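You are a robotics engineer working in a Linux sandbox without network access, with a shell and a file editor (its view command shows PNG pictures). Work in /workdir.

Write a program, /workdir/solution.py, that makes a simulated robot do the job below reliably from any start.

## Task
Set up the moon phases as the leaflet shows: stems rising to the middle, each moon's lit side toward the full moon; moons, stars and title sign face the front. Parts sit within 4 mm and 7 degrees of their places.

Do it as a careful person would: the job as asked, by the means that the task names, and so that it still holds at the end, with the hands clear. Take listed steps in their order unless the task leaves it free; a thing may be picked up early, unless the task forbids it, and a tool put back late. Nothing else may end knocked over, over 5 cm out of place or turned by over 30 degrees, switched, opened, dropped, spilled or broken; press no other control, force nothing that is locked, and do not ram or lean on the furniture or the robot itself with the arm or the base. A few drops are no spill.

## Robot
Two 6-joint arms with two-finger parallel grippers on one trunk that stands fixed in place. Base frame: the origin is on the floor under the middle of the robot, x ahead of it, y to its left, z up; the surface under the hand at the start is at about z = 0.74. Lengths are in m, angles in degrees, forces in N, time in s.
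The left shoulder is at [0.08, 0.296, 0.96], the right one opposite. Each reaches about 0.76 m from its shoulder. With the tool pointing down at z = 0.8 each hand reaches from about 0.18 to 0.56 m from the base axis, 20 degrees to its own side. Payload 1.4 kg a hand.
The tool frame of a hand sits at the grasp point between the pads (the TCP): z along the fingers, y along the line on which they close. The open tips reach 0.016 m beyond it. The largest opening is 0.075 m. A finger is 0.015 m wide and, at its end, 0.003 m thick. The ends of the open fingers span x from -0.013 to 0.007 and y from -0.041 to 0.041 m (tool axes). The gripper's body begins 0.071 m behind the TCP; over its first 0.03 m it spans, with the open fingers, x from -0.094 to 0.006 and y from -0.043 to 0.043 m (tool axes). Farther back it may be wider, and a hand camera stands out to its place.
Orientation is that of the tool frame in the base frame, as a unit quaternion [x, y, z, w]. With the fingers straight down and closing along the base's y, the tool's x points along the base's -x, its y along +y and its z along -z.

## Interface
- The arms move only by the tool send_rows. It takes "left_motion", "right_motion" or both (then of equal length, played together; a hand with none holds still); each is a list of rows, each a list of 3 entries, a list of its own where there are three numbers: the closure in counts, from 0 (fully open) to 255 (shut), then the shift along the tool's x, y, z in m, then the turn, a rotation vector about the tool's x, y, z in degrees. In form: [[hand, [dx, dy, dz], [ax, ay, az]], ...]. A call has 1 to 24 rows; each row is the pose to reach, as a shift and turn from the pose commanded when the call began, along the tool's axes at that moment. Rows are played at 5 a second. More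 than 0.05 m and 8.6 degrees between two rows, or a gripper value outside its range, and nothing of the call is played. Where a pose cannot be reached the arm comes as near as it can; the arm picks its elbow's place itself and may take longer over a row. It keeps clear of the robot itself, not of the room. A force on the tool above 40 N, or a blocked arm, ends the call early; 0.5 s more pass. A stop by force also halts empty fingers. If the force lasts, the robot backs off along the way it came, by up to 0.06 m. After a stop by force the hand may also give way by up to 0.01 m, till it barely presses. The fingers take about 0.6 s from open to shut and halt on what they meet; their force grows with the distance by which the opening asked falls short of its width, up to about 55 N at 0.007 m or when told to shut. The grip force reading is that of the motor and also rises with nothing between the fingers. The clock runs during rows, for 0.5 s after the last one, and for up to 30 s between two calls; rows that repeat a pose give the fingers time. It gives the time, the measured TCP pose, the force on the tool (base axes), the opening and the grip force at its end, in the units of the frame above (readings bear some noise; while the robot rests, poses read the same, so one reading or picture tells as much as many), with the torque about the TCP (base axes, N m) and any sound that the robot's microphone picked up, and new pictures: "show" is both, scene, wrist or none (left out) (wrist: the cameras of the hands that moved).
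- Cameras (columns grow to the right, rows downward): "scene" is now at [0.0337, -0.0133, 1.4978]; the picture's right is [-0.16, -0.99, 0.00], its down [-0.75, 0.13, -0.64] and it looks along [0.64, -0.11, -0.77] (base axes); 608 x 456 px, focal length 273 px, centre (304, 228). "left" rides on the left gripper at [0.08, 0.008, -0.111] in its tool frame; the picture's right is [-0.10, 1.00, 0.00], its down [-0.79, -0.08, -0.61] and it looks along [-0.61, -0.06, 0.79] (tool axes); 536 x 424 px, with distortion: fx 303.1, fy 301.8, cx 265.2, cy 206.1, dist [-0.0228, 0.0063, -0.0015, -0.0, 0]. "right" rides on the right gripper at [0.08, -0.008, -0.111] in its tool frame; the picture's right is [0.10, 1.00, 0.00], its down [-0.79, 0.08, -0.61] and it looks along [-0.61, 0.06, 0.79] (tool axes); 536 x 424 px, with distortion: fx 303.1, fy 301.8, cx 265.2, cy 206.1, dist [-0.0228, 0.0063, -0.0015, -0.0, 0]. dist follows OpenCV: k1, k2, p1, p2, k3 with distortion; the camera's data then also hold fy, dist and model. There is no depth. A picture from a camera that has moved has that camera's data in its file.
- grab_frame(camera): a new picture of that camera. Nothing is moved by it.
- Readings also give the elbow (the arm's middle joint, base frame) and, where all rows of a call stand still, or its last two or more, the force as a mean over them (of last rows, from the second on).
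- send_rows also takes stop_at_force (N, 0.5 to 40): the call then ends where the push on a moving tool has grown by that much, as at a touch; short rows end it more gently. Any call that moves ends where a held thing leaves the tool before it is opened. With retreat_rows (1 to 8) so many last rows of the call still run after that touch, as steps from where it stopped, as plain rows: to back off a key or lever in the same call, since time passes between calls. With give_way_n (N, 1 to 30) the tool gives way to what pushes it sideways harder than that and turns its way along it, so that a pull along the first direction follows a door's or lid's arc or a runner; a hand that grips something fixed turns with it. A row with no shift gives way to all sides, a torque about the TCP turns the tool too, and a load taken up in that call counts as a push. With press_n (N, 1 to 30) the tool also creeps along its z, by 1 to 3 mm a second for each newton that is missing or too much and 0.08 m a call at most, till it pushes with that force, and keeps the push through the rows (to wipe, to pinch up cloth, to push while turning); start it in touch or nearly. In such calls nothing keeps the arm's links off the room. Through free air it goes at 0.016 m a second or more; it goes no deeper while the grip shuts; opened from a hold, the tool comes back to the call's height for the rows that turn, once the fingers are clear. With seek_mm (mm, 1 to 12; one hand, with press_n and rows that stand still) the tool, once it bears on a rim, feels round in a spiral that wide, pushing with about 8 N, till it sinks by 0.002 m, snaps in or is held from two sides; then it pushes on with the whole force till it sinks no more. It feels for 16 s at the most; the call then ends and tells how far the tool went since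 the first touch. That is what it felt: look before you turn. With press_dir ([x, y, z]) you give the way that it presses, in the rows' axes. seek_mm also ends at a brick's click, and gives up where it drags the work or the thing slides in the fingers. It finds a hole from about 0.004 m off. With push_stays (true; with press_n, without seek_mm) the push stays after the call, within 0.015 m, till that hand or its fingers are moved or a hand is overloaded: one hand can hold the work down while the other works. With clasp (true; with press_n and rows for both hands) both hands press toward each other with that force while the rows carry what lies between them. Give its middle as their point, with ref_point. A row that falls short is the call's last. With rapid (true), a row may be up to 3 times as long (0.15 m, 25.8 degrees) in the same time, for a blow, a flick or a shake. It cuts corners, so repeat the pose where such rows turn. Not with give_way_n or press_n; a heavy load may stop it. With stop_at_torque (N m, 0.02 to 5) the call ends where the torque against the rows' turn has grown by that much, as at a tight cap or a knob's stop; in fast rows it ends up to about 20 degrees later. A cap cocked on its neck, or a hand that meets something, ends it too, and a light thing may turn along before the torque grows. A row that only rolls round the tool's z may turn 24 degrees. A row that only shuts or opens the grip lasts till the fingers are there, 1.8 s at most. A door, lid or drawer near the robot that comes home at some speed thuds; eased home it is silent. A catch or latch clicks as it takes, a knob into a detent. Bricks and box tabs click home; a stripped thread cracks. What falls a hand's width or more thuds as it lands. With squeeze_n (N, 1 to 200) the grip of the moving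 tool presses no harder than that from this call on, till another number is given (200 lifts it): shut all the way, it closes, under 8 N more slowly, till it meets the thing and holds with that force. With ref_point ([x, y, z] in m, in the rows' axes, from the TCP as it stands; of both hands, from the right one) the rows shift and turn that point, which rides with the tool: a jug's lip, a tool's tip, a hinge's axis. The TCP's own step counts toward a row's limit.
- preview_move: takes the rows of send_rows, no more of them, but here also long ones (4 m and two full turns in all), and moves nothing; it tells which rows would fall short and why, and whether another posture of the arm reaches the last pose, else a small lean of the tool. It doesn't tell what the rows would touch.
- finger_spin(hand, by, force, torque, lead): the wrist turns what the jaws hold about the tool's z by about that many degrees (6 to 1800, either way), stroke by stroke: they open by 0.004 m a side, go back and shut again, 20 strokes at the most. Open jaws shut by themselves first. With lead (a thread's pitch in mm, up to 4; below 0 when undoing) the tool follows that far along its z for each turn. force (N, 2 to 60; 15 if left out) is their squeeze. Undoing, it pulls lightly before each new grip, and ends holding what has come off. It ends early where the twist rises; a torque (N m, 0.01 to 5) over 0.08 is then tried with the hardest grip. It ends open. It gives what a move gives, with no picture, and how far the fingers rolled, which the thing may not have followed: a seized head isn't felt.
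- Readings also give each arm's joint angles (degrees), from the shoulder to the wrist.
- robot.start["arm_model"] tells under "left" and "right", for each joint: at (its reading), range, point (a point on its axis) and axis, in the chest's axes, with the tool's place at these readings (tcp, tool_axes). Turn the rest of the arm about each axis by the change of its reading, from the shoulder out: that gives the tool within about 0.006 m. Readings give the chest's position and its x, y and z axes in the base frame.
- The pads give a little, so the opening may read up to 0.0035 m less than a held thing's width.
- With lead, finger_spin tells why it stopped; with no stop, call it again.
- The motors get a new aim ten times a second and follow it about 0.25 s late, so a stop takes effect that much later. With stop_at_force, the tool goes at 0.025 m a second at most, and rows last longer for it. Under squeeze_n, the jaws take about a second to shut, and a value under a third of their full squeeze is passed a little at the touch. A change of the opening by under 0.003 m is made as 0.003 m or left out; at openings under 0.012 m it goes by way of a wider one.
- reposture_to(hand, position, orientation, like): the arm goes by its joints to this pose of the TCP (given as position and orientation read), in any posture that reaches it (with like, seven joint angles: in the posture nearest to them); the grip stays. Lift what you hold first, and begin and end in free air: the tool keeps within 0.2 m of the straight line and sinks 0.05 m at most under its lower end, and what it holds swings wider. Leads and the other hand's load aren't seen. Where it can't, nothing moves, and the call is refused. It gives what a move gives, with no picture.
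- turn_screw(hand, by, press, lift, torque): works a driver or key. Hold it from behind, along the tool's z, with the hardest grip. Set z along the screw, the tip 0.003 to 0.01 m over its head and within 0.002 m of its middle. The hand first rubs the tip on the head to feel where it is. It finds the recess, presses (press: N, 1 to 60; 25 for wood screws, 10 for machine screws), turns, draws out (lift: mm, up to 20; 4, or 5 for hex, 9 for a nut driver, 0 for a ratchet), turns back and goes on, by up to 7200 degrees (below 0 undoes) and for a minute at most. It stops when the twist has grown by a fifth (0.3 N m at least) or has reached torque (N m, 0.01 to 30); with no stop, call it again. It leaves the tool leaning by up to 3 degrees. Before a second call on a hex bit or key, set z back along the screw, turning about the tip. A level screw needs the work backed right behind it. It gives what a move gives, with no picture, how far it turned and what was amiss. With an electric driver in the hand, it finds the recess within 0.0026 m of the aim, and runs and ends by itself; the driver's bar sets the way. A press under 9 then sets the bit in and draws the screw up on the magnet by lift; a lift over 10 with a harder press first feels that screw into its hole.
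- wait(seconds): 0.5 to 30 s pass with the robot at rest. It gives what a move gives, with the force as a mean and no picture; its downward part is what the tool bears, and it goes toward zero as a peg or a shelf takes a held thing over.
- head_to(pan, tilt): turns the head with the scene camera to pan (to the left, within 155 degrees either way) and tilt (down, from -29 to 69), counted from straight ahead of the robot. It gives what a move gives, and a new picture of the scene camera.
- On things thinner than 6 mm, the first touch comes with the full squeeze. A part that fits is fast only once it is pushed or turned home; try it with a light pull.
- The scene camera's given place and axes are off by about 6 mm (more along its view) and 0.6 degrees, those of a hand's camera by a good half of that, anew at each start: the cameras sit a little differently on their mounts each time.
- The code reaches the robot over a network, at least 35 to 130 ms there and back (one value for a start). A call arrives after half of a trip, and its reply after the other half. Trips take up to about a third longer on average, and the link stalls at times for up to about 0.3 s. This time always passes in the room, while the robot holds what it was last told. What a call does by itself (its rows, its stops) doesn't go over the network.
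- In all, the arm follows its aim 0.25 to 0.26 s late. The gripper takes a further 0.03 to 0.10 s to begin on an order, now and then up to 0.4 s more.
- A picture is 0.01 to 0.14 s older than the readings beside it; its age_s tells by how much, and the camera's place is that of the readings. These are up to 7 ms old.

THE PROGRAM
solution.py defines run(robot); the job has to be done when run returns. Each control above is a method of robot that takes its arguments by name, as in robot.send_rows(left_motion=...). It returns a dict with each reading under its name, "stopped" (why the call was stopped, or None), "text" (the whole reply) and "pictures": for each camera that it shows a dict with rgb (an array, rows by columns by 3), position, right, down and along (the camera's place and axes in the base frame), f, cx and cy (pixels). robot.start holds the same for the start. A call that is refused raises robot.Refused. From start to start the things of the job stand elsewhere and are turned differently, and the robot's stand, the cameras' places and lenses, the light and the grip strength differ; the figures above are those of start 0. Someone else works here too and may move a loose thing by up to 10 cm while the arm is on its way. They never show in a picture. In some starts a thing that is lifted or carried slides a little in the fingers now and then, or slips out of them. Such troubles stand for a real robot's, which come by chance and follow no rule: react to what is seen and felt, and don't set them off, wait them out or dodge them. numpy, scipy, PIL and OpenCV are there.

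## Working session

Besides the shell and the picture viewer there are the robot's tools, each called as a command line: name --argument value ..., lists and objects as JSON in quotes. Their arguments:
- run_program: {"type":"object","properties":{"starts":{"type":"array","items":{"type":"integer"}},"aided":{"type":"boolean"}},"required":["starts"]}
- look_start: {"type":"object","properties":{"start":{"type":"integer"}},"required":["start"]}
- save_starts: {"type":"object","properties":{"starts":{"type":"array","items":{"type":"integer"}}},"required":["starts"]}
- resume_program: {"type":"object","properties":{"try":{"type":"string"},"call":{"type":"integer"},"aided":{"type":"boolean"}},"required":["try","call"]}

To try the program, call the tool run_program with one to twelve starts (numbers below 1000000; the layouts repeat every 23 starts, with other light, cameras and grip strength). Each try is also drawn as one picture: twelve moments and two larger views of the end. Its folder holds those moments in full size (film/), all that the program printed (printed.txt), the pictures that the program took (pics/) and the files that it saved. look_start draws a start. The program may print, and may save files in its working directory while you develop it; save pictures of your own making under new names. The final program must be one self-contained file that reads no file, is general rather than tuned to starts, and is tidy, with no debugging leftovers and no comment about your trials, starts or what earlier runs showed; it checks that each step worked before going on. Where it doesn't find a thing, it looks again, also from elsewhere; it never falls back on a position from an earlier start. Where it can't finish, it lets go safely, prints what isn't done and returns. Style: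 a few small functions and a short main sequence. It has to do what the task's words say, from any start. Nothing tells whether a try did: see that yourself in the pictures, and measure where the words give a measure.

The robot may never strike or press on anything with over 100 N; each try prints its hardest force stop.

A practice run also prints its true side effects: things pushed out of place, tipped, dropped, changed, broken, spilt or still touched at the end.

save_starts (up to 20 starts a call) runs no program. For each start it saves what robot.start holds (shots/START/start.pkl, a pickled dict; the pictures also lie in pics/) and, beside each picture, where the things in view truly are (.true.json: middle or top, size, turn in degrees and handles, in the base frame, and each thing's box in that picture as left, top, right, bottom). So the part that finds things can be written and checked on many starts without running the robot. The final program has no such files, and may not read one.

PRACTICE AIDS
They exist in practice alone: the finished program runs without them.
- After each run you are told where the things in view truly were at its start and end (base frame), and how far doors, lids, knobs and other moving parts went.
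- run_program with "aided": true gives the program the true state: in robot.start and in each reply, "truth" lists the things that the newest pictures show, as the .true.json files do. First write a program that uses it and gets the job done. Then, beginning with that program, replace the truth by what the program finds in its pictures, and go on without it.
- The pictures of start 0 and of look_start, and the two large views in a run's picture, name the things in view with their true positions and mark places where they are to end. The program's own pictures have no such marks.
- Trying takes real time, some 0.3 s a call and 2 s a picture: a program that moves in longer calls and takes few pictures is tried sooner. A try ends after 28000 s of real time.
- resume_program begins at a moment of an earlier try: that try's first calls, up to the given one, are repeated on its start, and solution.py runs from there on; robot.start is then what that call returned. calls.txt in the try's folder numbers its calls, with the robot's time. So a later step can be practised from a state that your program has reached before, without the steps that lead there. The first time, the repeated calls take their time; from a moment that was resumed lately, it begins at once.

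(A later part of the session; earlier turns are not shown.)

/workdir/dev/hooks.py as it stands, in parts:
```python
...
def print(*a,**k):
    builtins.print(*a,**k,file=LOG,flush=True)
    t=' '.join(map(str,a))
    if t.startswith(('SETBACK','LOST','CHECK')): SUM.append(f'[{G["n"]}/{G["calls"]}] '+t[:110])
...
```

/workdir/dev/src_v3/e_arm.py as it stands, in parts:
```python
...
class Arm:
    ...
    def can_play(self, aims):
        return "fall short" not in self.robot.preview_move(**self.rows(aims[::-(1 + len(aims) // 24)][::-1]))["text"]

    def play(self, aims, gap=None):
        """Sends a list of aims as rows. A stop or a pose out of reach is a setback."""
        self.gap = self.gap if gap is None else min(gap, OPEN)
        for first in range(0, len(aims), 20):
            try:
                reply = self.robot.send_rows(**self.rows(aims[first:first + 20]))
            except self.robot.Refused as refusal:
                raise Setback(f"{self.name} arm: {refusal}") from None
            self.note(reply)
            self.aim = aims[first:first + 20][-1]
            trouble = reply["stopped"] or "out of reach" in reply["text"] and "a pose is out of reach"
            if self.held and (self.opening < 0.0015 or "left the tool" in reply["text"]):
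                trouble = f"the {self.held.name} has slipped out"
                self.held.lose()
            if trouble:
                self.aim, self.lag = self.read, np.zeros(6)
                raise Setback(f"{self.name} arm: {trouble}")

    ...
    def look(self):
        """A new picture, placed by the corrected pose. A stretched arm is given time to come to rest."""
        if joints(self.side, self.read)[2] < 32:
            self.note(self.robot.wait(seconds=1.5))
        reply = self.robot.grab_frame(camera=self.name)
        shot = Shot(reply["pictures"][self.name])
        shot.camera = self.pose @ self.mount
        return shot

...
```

View /workdir/v/a.png

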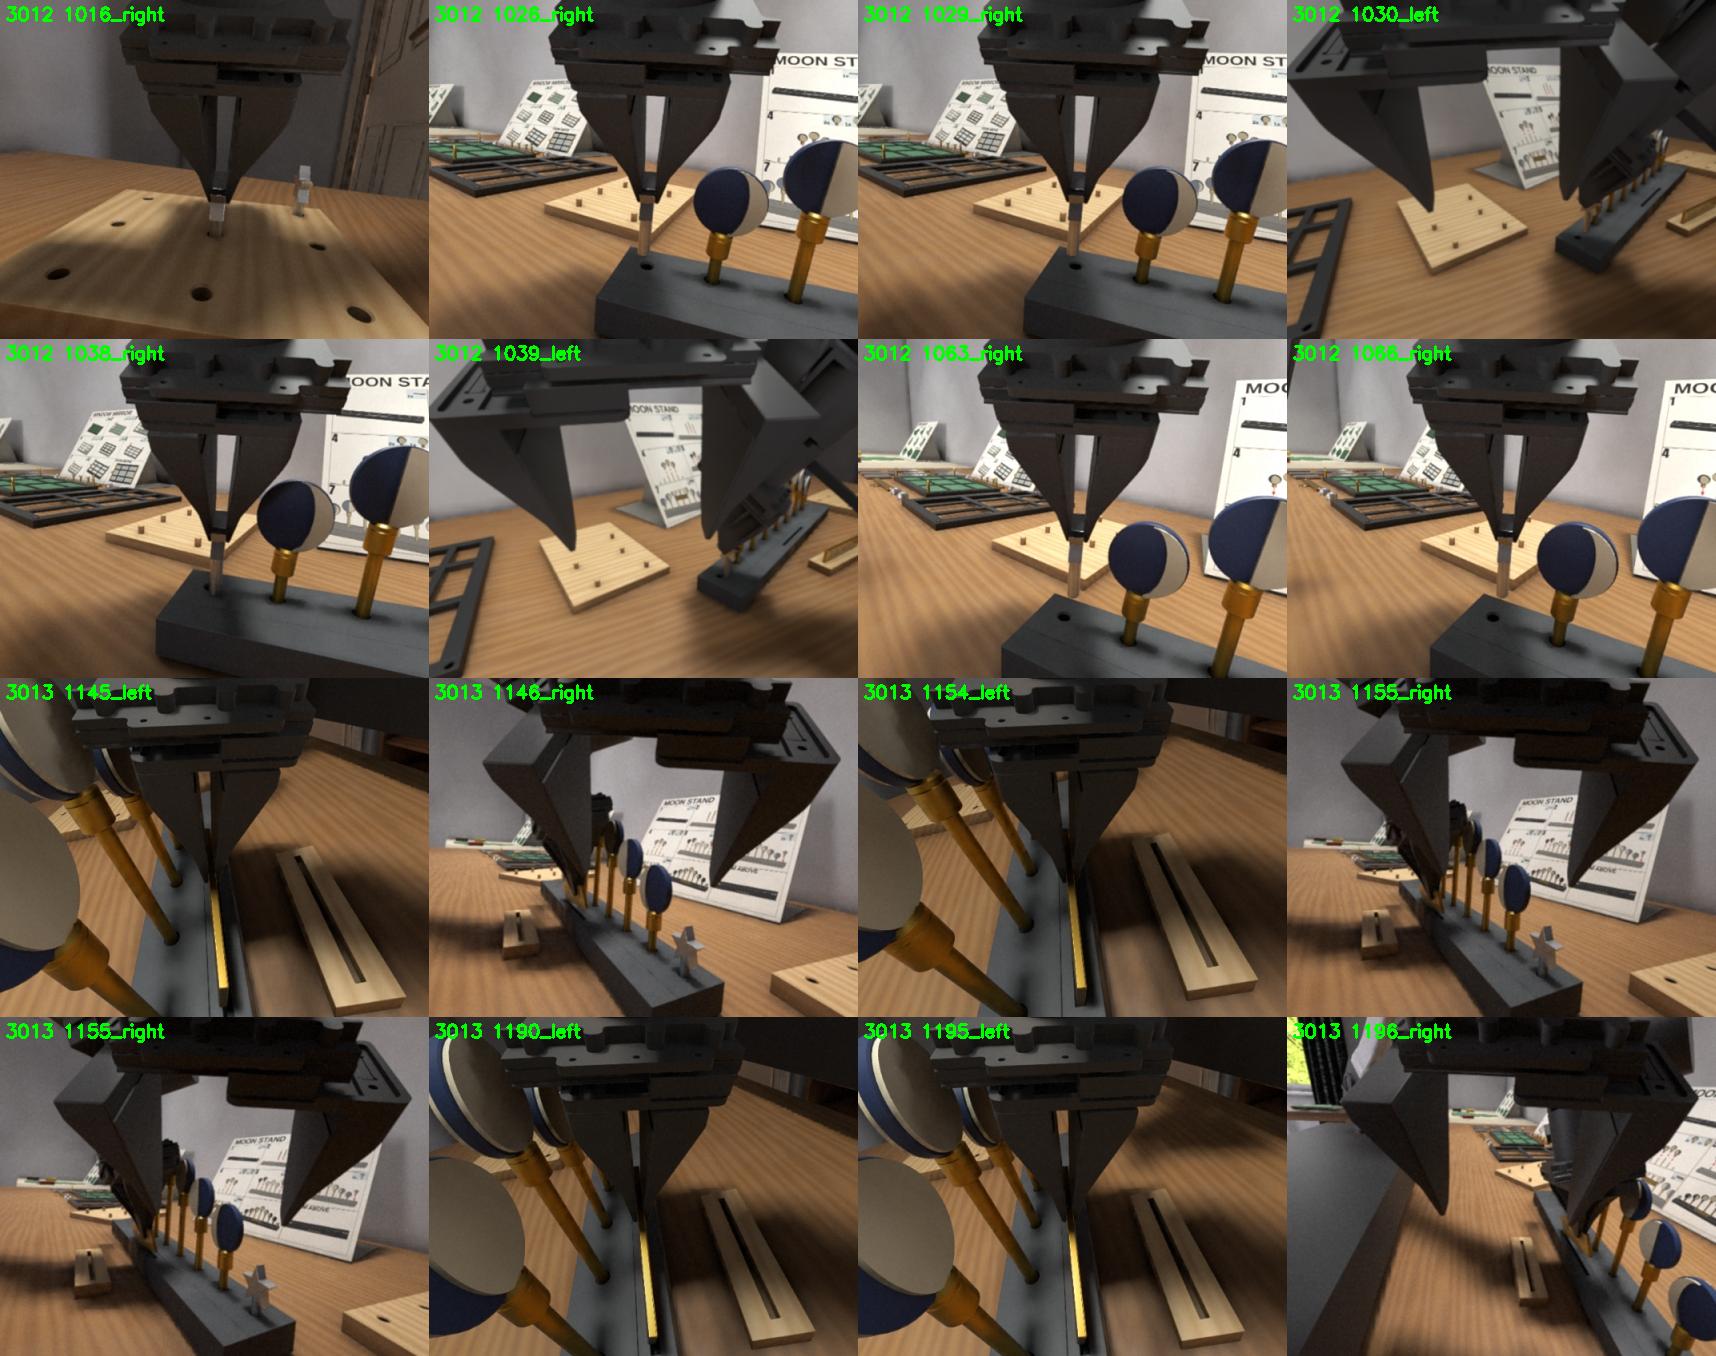

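View /workdir/v/b.png

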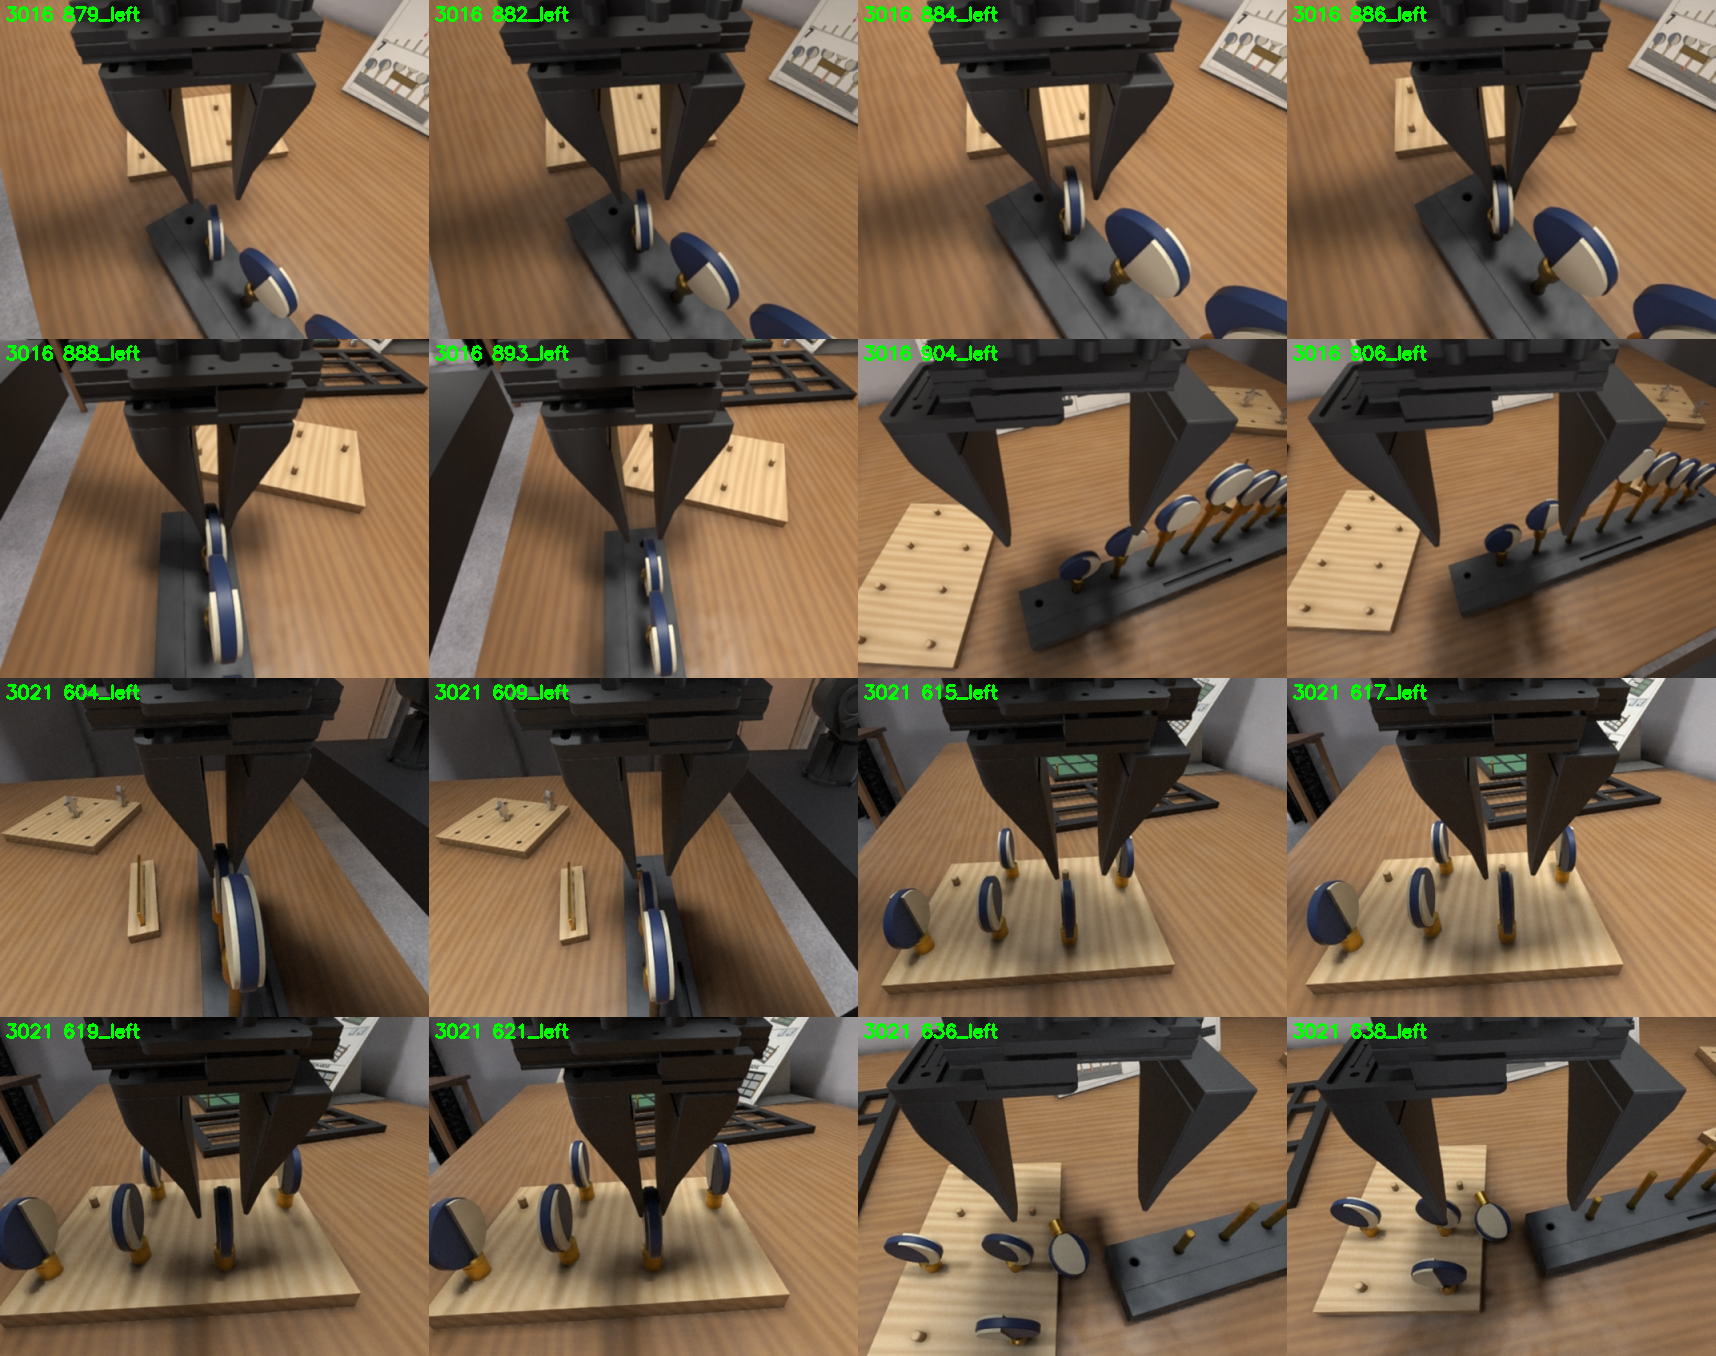

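View /workdir/v/c.png

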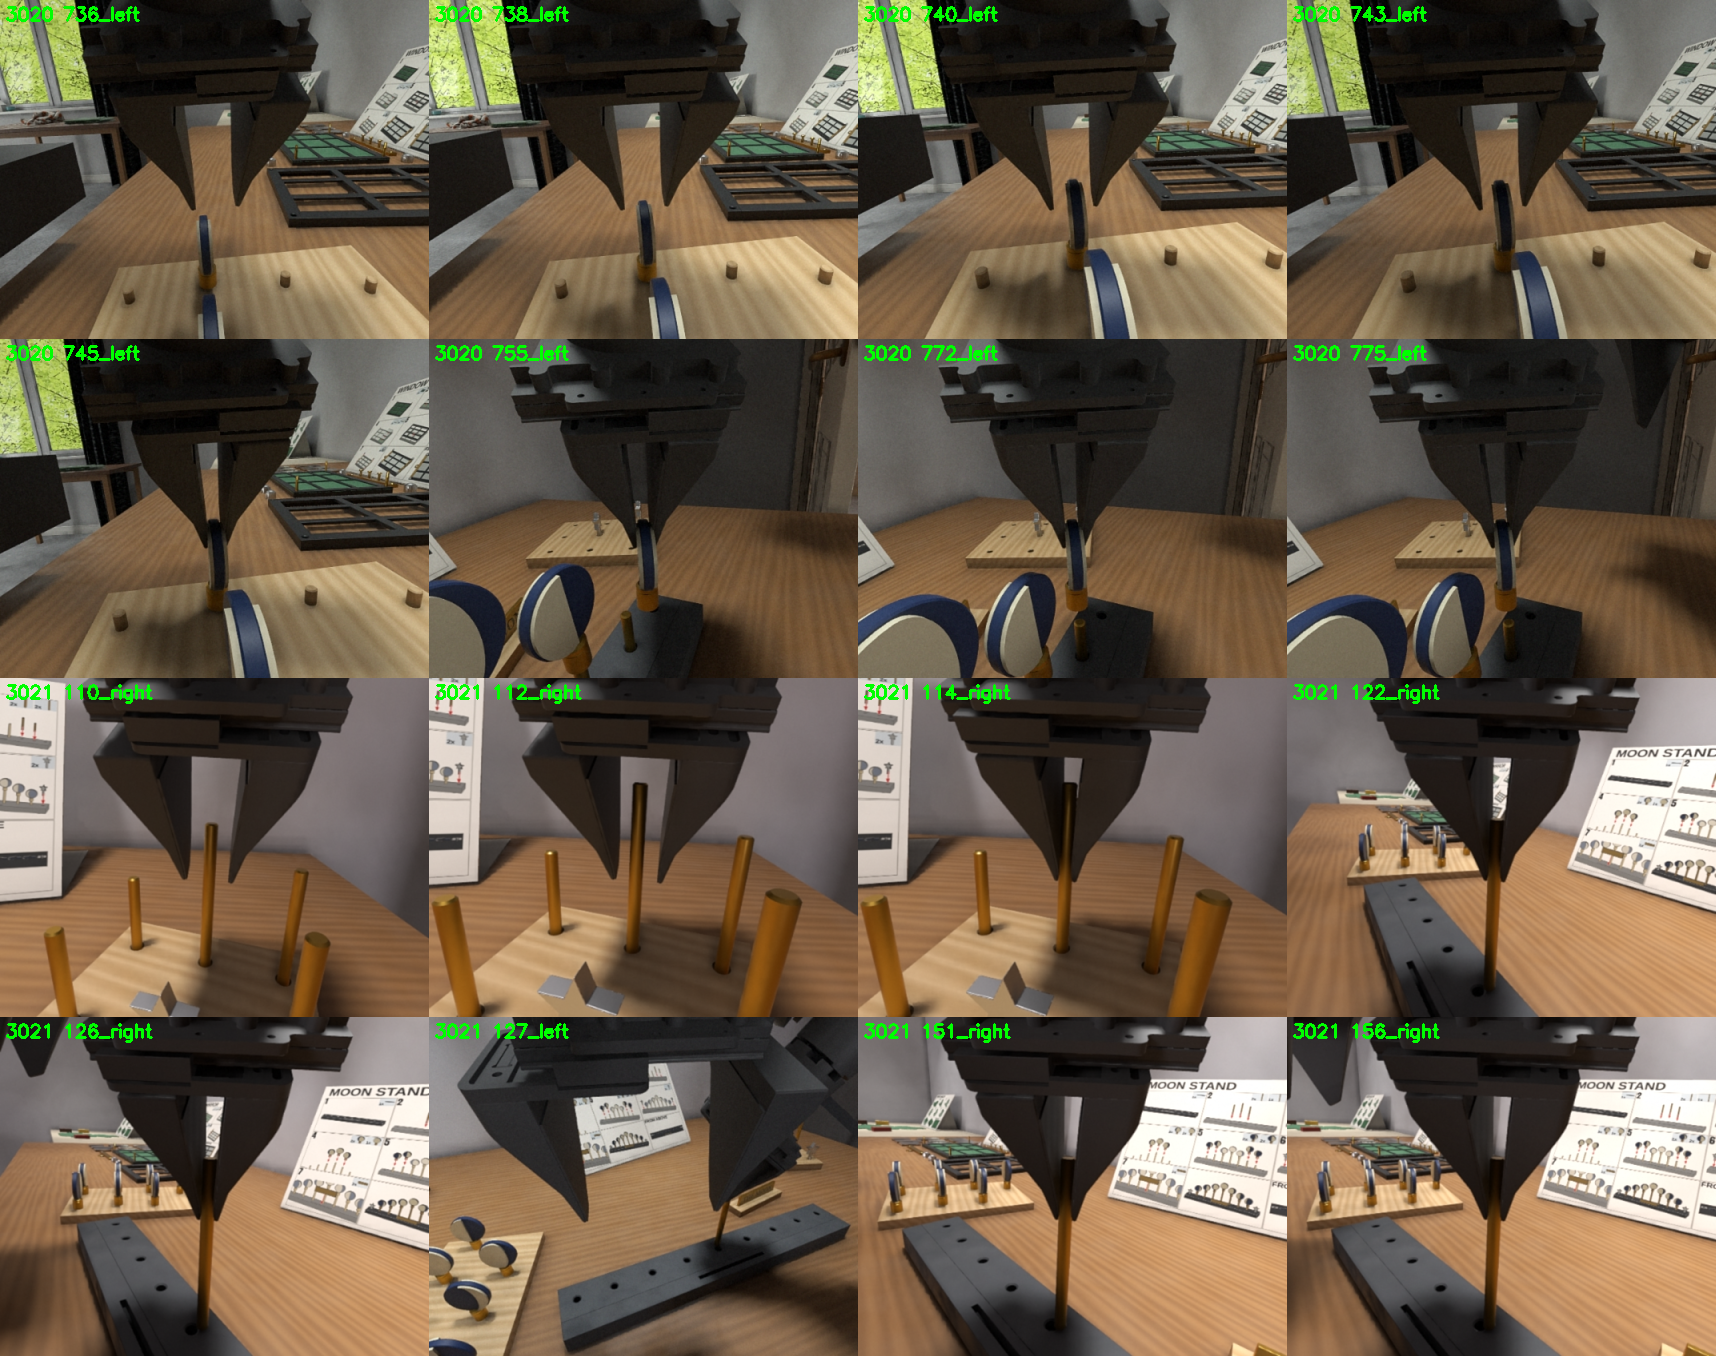

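```bash
cd /workdir && cat > dev/meas.py <<'E'
import numpy as np
# stand x y yaw | moons and star: kind x y z yaw | stems x y
D={
3012:("433 62 -72","c398 205 815 -72;h412 158 837 -72;g428 112 858 -71;f443 65 880 -72;g458 17 858 108;h473 -29 837 107;c488 -77 815 107;s503 -121 776 108"),
3013:("413 -71 -98","c443 74 815 -99;h437 25 837 -98;g430 -23 858 -98;f423 -73 880 -98;g416 -122 858 82;h409 -170 837 83;c402 -219 815 81;s396 -266 776 83"),
3014:("420 27 -76","c393 173 815 -75;h406 124 837 -75;g417 77 858 -76;f430 29 880 -76;g442 -18 859 104;h454 -66 837 104;c466 -116 815 104;s477 -160 776 104"),
3015:("429 -39 -77","c406 107 815 -76;h460 -133 837 103;g428 11 858 -77;f439 -37 880 103;g449 -86 858 103;h417 59 837 -76;c471 -182 815 104;s481 -227 776 -76"),
3016:("315 22 -91","c323 -126 815 88;h324 -76 837 90;g326 72 858 -90;f325 22 880 -90;g324 -28 858 89;h327 120 837 -89;c327 170 815 -91;s323 -173 776 -93"),
3017:("413 53 -68","c478 -80 815 114;h384 148 837 -67;g403 103 858 -67;f422 57 880 -69;g440 12 859 112;h459 -34 837 111;c365 194 815 -67;s497 -123 776 -68"),
3018:("416 -16 -70","c375 127 815 -68;h458 -105 837 110;g409 34 859 -69;f425 -13 880 112;g442 -59 858 110;h392 80 837 -70;c475 -152 815 110;s492 -196 776 -70"),
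3019:("405 14 -77","c380 161 815 -76;h392 112 837 -76;g403 65 858 -77;f415 16 880 -76;g426 -32 858 105;h437 -79 837 103;c449 -128 815 102;s460 -173 776 104"),
3020:("350 -57 -89","c356 91 815 -88;h362 -155 837 92;g359 -7 858 -89;f361 -57 880 -89;g361 -107 858 92;h358 42 837 -88;c363 -205 815 91;s365 -252 776 91"),
3021:("329 -37 -89","c343 -185 815 91;h336 62 837 -88;g340 -87 858 93;f339 -37 880 -88;g337 13 858 -88;h342 -135 837 91;c335 112 815 -89;s344 -232 776 -89"),
3022:("353 -3 -89","c361 146 815 -89;h365 -101 837 91;g362 47 858 -89;f363 -3 880 -90;g364 -52 858 91;h362 96 837 -89;c365 -151 815 91;s366 -198 776 89"),
3023:("420 2 -70","c480 -134 815 110;h395 97 837 -70;g412 52 858 -70;f429 6 880 -69;g446 -41 858 111;h463 -87 837 110;c378 144 815 -69;s496 -178 776 -70")}
X=dict(f=(0,880),g=(50,858),h=(100,837),c=(150,815),s=(195,776))
for k,(st,ps) in D.items():
    sx,sy,a=map(float,st.split()); r=np.radians(a); R=np.array([[np.cos(r),np.sin(r)],[-np.sin(r),np.cos(r)]]); d=[];w=[]
    for p in ps.split(';'):
        x,y,z,yaw=map(float,p[1:].split()); u=R@[x-sx,y-sy]; per=180 if p[0] in 'fs' else 360
        d.append(np.linalg.norm([abs(u[0])-X[p[0]][0],u[1]-10,z-X[p[0]][1]])); w.append(abs((yaw-a-180*(u[0]>0)+per/2)%per-per/2))
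    print(k,'max mm %.1f'%max(d),'max deg',max(w))
E
python dev/meas.py; grep -n head_to runs/085_start3012/calls.txt; awk '$1>=1060 && $1<=1125' runs/085_start3012/calls.txt | sed 's/send_rows/S/;s/preview_move/p/;s/grab_frame/G/' | tr '\n' ';'
```

```text
3012 max mm 3.3 max deg 1.0
3013 max mm 2.3 max deg 1.0
3014 max mm 2.5 max deg 1.0
3015 max mm 2.6 max deg 1.0
3016 max mm 2.3 max deg 2.0
3017 max mm 2.4 max deg 2.0
3018 max mm 2.3 max deg 2.0
3019 max mm 2.2 max deg 2.0
3020 max mm 2.6 max deg 1.0
3021 max mm 2.3 max deg 2.0
3022 max mm 1.9 max deg 2.0
3023 max mm 2.4 max deg 1.0
5:5 6.1 s head_to
27:27 33.6 s head_to
55:55 74.4 s head_to
56:56 77.5 s head_to
999:999 1348.1 s head_to
1060 1435.8 s G;1061 1440.9 s S;1062 1441.0 s G;1063 1442.8 s S;1064 1445.0 s S;1065 1445.1 s G;1066 1448.4 s p;1067 1452.2 s S;1068 1452.4 s p;1069 1455.8 s S;1070 1455.9 s G;1071 1457.6 s S;1072 1457.6 s G;1073 1459.3 s S;1074 1459.4 s G;1075 1461.0 s S;1076 1461.1 s G;1077 1463.3 s S;1078 1463.6 s p;1079 1463.8 s p;1080 1468.4 s S;1081 1472.0 s S;1082 1472.1 s G;1083 1473.0 s p;1084 1473.2 s p;1085 1473.4 s p;1086 1473.7 s p;1087 1474.2 s p;1088 1483.6 s S;1089 1486.0 s S;1090 1486.0 s G;1091 1486.7 s G;1092 1492.2 s S;1093 1492.3 s G;1094 1493.0 s G;1095 1496.0 s S;1096 1498.2 s S;1097 1498.3 s G;1098 1499.0 s G;1099 1500.9 s S;1100 1501.8 s S;1101 1502.8 s S;1102 1503.8 s S;1103 1504.8 s S;1104 1505.8 s S;1105 1506.8 s S;1106 1506.9 s G;1107 1507.6 s G;1108 1509.6 s S;1109 1511.4 s S;1110 1511.5 s G;1111 1512.3 s G;1112 1513.9 s p;1113 1518.5 s S;1114 1519.9 s S;1115 1520.1 s p;1116 1524.5 s S;1117 1524.5 s G;1118 1526.1 s S;1119 1526.2 s G;1120 1527.8 s S;1121 1527.8 s G;1122 1530.2 s S;1123 1532.5 s S;1124 1534.7 s S;1125 1534.7 s G;
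```

```bash
cd /workdir && awk '$1>=950 && $1<=1006' runs/085_start3012/calls.txt | sed 's/send_rows/S/;s/preview_move/p/;s/grab_frame/G/' | tr '\n' ';'; echo; ls runs/085_start3012/pics | grep png | sort -n | awk -F_ '$1>=1000 && $1<=1075' | tr '\n' ' '; echo; cat runs/085_start3012/pics/1039_left.json | head -c 900
```

```text
950 1279.8 s S;951 1279.8 s G;952 1281.6 s S;953 1281.7 s G;954 1283.4 s S;955 1283.5 s G;956 1285.2 s S;957 1285.3 s G;958 1287.6 s S;959 1287.7 s p;960 1287.9 s p;961 1288.1 s p;962 1288.4 s p;963 1288.8 s p;964 1289.0 s p;965 1293.5 s S;966 1295.7 s S;967 1295.8 s G;968 1297.3 s p;969 1299.9 s S;970 1300.0 s G;971 1300.6 s G;972 1305.6 s S;973 1307.8 s S;974 1310.0 s S;975 1312.2 s S;976 1314.4 s S;977 1316.7 s S;978 1318.7 s wait;979 1318.8 s G;980 1319.5 s G;981 1324.2 s S;982 1325.0 s S;983 1326.2 s S;984 1327.6 s S;985 1328.4 s S;986 1329.9 s S;987 1331.3 s S;988 1332.7 s S;989 1332.8 s p;990 1335.4 s S;991 1335.5 s p;992 1335.7 s p;993 1335.9 s p;994 1336.1 s p;995 1336.3 s p;996 1342.6 s S;997 1346.2 s S;998 1347.0 s reposture_to;999 1348.1 s head_to;1000 1349.2 s p;1001 1349.4 s p;1002 1354.1 s S;1003 1357.5 s S;1004 1357.5 s G;1005 1359.2 s p;1006 1363.9 s S;
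1000_right.png 1009_right.png 1012_right.png 1014_right.png 1016_right.png 1026_right.png 1029_right.png 1030_left.png 1038_right.png 1039_left.png 1058_scene.png 1063_right.png 1066_right.png 1067_left.png 1069_right.png 1070_left.png 1072_right.png 1073_left.png 
{"position": [0.1681, 0.4538, 0.9705], "right": [0.3899, 0.9192, 0.0557], "down": [0.3386, -0.1993, 0.9196], "along": [0.8563, -0.3397, -0.3889], "f": 303.1, "cx": 265.2, "cy": 206.1, "fy": 301.8, "dist": [-0.0228, 0.0063, -0.0015, -0.0, 0], "model": "radial", "age_s": 0.104}
```

```bash
cd /workdir && cat > solution.py <<'E'
def run(robot):
    print(robot.start['stopped']); print(robot.start['text'][:1500])
    for cam in ('right','left','scene'): robot.grab_frame(camera=cam)
E
```

```text
(no output)
```

resume_program --try "085_start3012" --call 981

```text
start 3012: the program ran to its end; ended at 1324 s after 3 calls; force stops 1, the hardest at 40 N; side effects: moon star1 is still touched; picture: runs/086_start3012/film.png
truly, at the start (base frame, m): slate stand middle [0.508, 0.054, 0.753], turned -84.0 degrees; crescent moon middle [0.526, 0.338, 0.783], turned -82.0 degrees; half moon middle [0.638, 0.408, 0.783], turned 98.0 degrees; tall stem middle [0.541, -0.315, 0.791], turned 99.0 degrees; gibbous moon middle [0.448, 0.391, 0.783], turned 174.0 degrees; tallest stem middle [0.532, -0.261, 0.802], turned 99.0 degrees; full moon middle [0.563, 0.398, 0.783], turned -20.0 degrees; tall stem middle [0.477, -0.326, 0.791], turned 99.0 degrees; gibbous moon middle [0.587, 0.336, 0.783], turned 98.0 degrees; half moon middle [0.468, 0.32, 0.783], turned 98.0 degrees; shortest stem middle [0.395, -0.227, 0.769], turned 99.0 degrees; crescent moon middle [0.515, 0.417, 0.783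], turned -82.0 degrees; star pin middle [0.413, -0.336, 0.772], turned -81.0 degrees; star pin middle [0.468, -0.271, 0.772], turned -81.0 degrees; title sign middle [0.349, 0.028, 0.76], turned -87.0 degrees; stem rack middle [0.471, -0.271, 0.749], turned -81.0 degrees
truly, at the end (base frame, m): slate stand middle [0.433, 0.062, 0.753], turned -72.0 degrees; shortest stem middle [0.489, -0.078, 0.773], turned 101.0 degrees; crescent moon middle [0.397, 0.205, 0.815], turned -72.0 degrees; short stem middle [0.473, -0.03, 0.784], turned 98.0 degrees; half moon middle [0.412, 0.158, 0.837], turned -72.0 degrees; tall stem middle [0.428, 0.112, 0.795], turned 151.0 degrees; gibbous moon middle [0.428, 0.112, 0.858], turned -71.0 degrees; tallest stem middle [0.443, 0.065, 0.806], turned 148.0 degrees; full moon middle [0.443, 0.065, 0.88], turned -72.0 degrees; tall stem middle [0.458, 0.017, 0.795], turned 144.0 degrees; gibbous moon middle [0.458, 0.017, 0.858], turned 108.0 degrees; short stem middle [0.412, 0.16, 0.784], turned 116.0 degrees; half moon middle [0.473, -0.029, 0.837], turned 107.0 degrees; shortest stem middle [0.397, 0.207, 0.773], turned 117.0 degrees; crescent moon middle [0.488, -0.077, 0.815], turned 107.0 degrees; star pin middle [0.412, -0.336, 0.772], turned -81.0 degrees
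stopped in row 7 (right hand): the force on the tool passed its limit at 40 N (the readings are from after the stop); the commanded pose is now the measured one
clock: 1324.2
left_position: [0.2838, 0.4074, 0.9129]
left_orientation: [0.154, 0.955, -0.036, 0.251]
left_ft_force: [0.9, -0.8, 0.4]
left_moment: [-0.02, -0.04, 0.0]
left_finger_gap: 0.075
left_finger_force: 0.0
left_joint angles: [-33.4, -15.5, 0.0, 134.3, 41.6, 67.6, -47.8]
left_elbow: [0.018, 0.2722, 1.2139]
right_position: [0.359, 0.2622, 0.8281]
right_orientation: [-0.205, 0.914, 0.109, 0.334]
right_ft_force: [2.1, 6.8, 3.7]
right_moment: [-0.18, 0.15, 0.02]
right_finger_gap: 0.0077
right_finger_force: 56.8
right_joint angles: [65.6, 75.8, 0.0, 24.0, 44.6, 112.2, 33.2]
right_elbow: [0.1741, -0.049, 1.0251]
right joints allow a turn about the tool's z of: [80.0, 0.0]
chest position: [0.0001, -0.0, 0.9599]
chest axes: [[1.0, 0.0, 0.0001], [0.0, 1.0, 0.0001], [-0.0001, -0.0001, 1.0]]
head pan, tilt: [-0.1, 60.0]
stops so far: 1, the hardest at 40 N
stopped in row 7 (right hand): the force on the tool passed its limit at 40 N (the readings are from after the stop); the commanded pose is now the measured one
```

```bash
cd /workdir && cp dev/final_v3.py solution.py && md5sum solution.py && ls runs/086_start3012/pics && python - <<'E'
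import cv2,glob,numpy as np
fs=sorted(glob.glob('/workdir/runs/086_start3012/pics/*.png'))
ims=[]
for k in ('right','left','scene'):
    im=cv2.imread([f for f in fs if k in f][-1])
    if k!='scene': im=cv2.rotate(im,cv2.ROTATE_180)
    im=cv2.resize(im,(804,636),interpolation=cv2.INTER_CUBIC); ims.append((255*(im/255.)**.7).astype(np.uint8))
cv2.imwrite('/workdir/v/a.png',np.vstack([np.hstack(ims[:2]),np.hstack([ims[2],ims[2]*0])]))
E
```

```text
d73236f86e0d4d29507cef09e993f8be  solution.py
1045_right.json
1045_right.png
1046_left.json
1046_left.png
1047_scene.json
1047_scene.png
```

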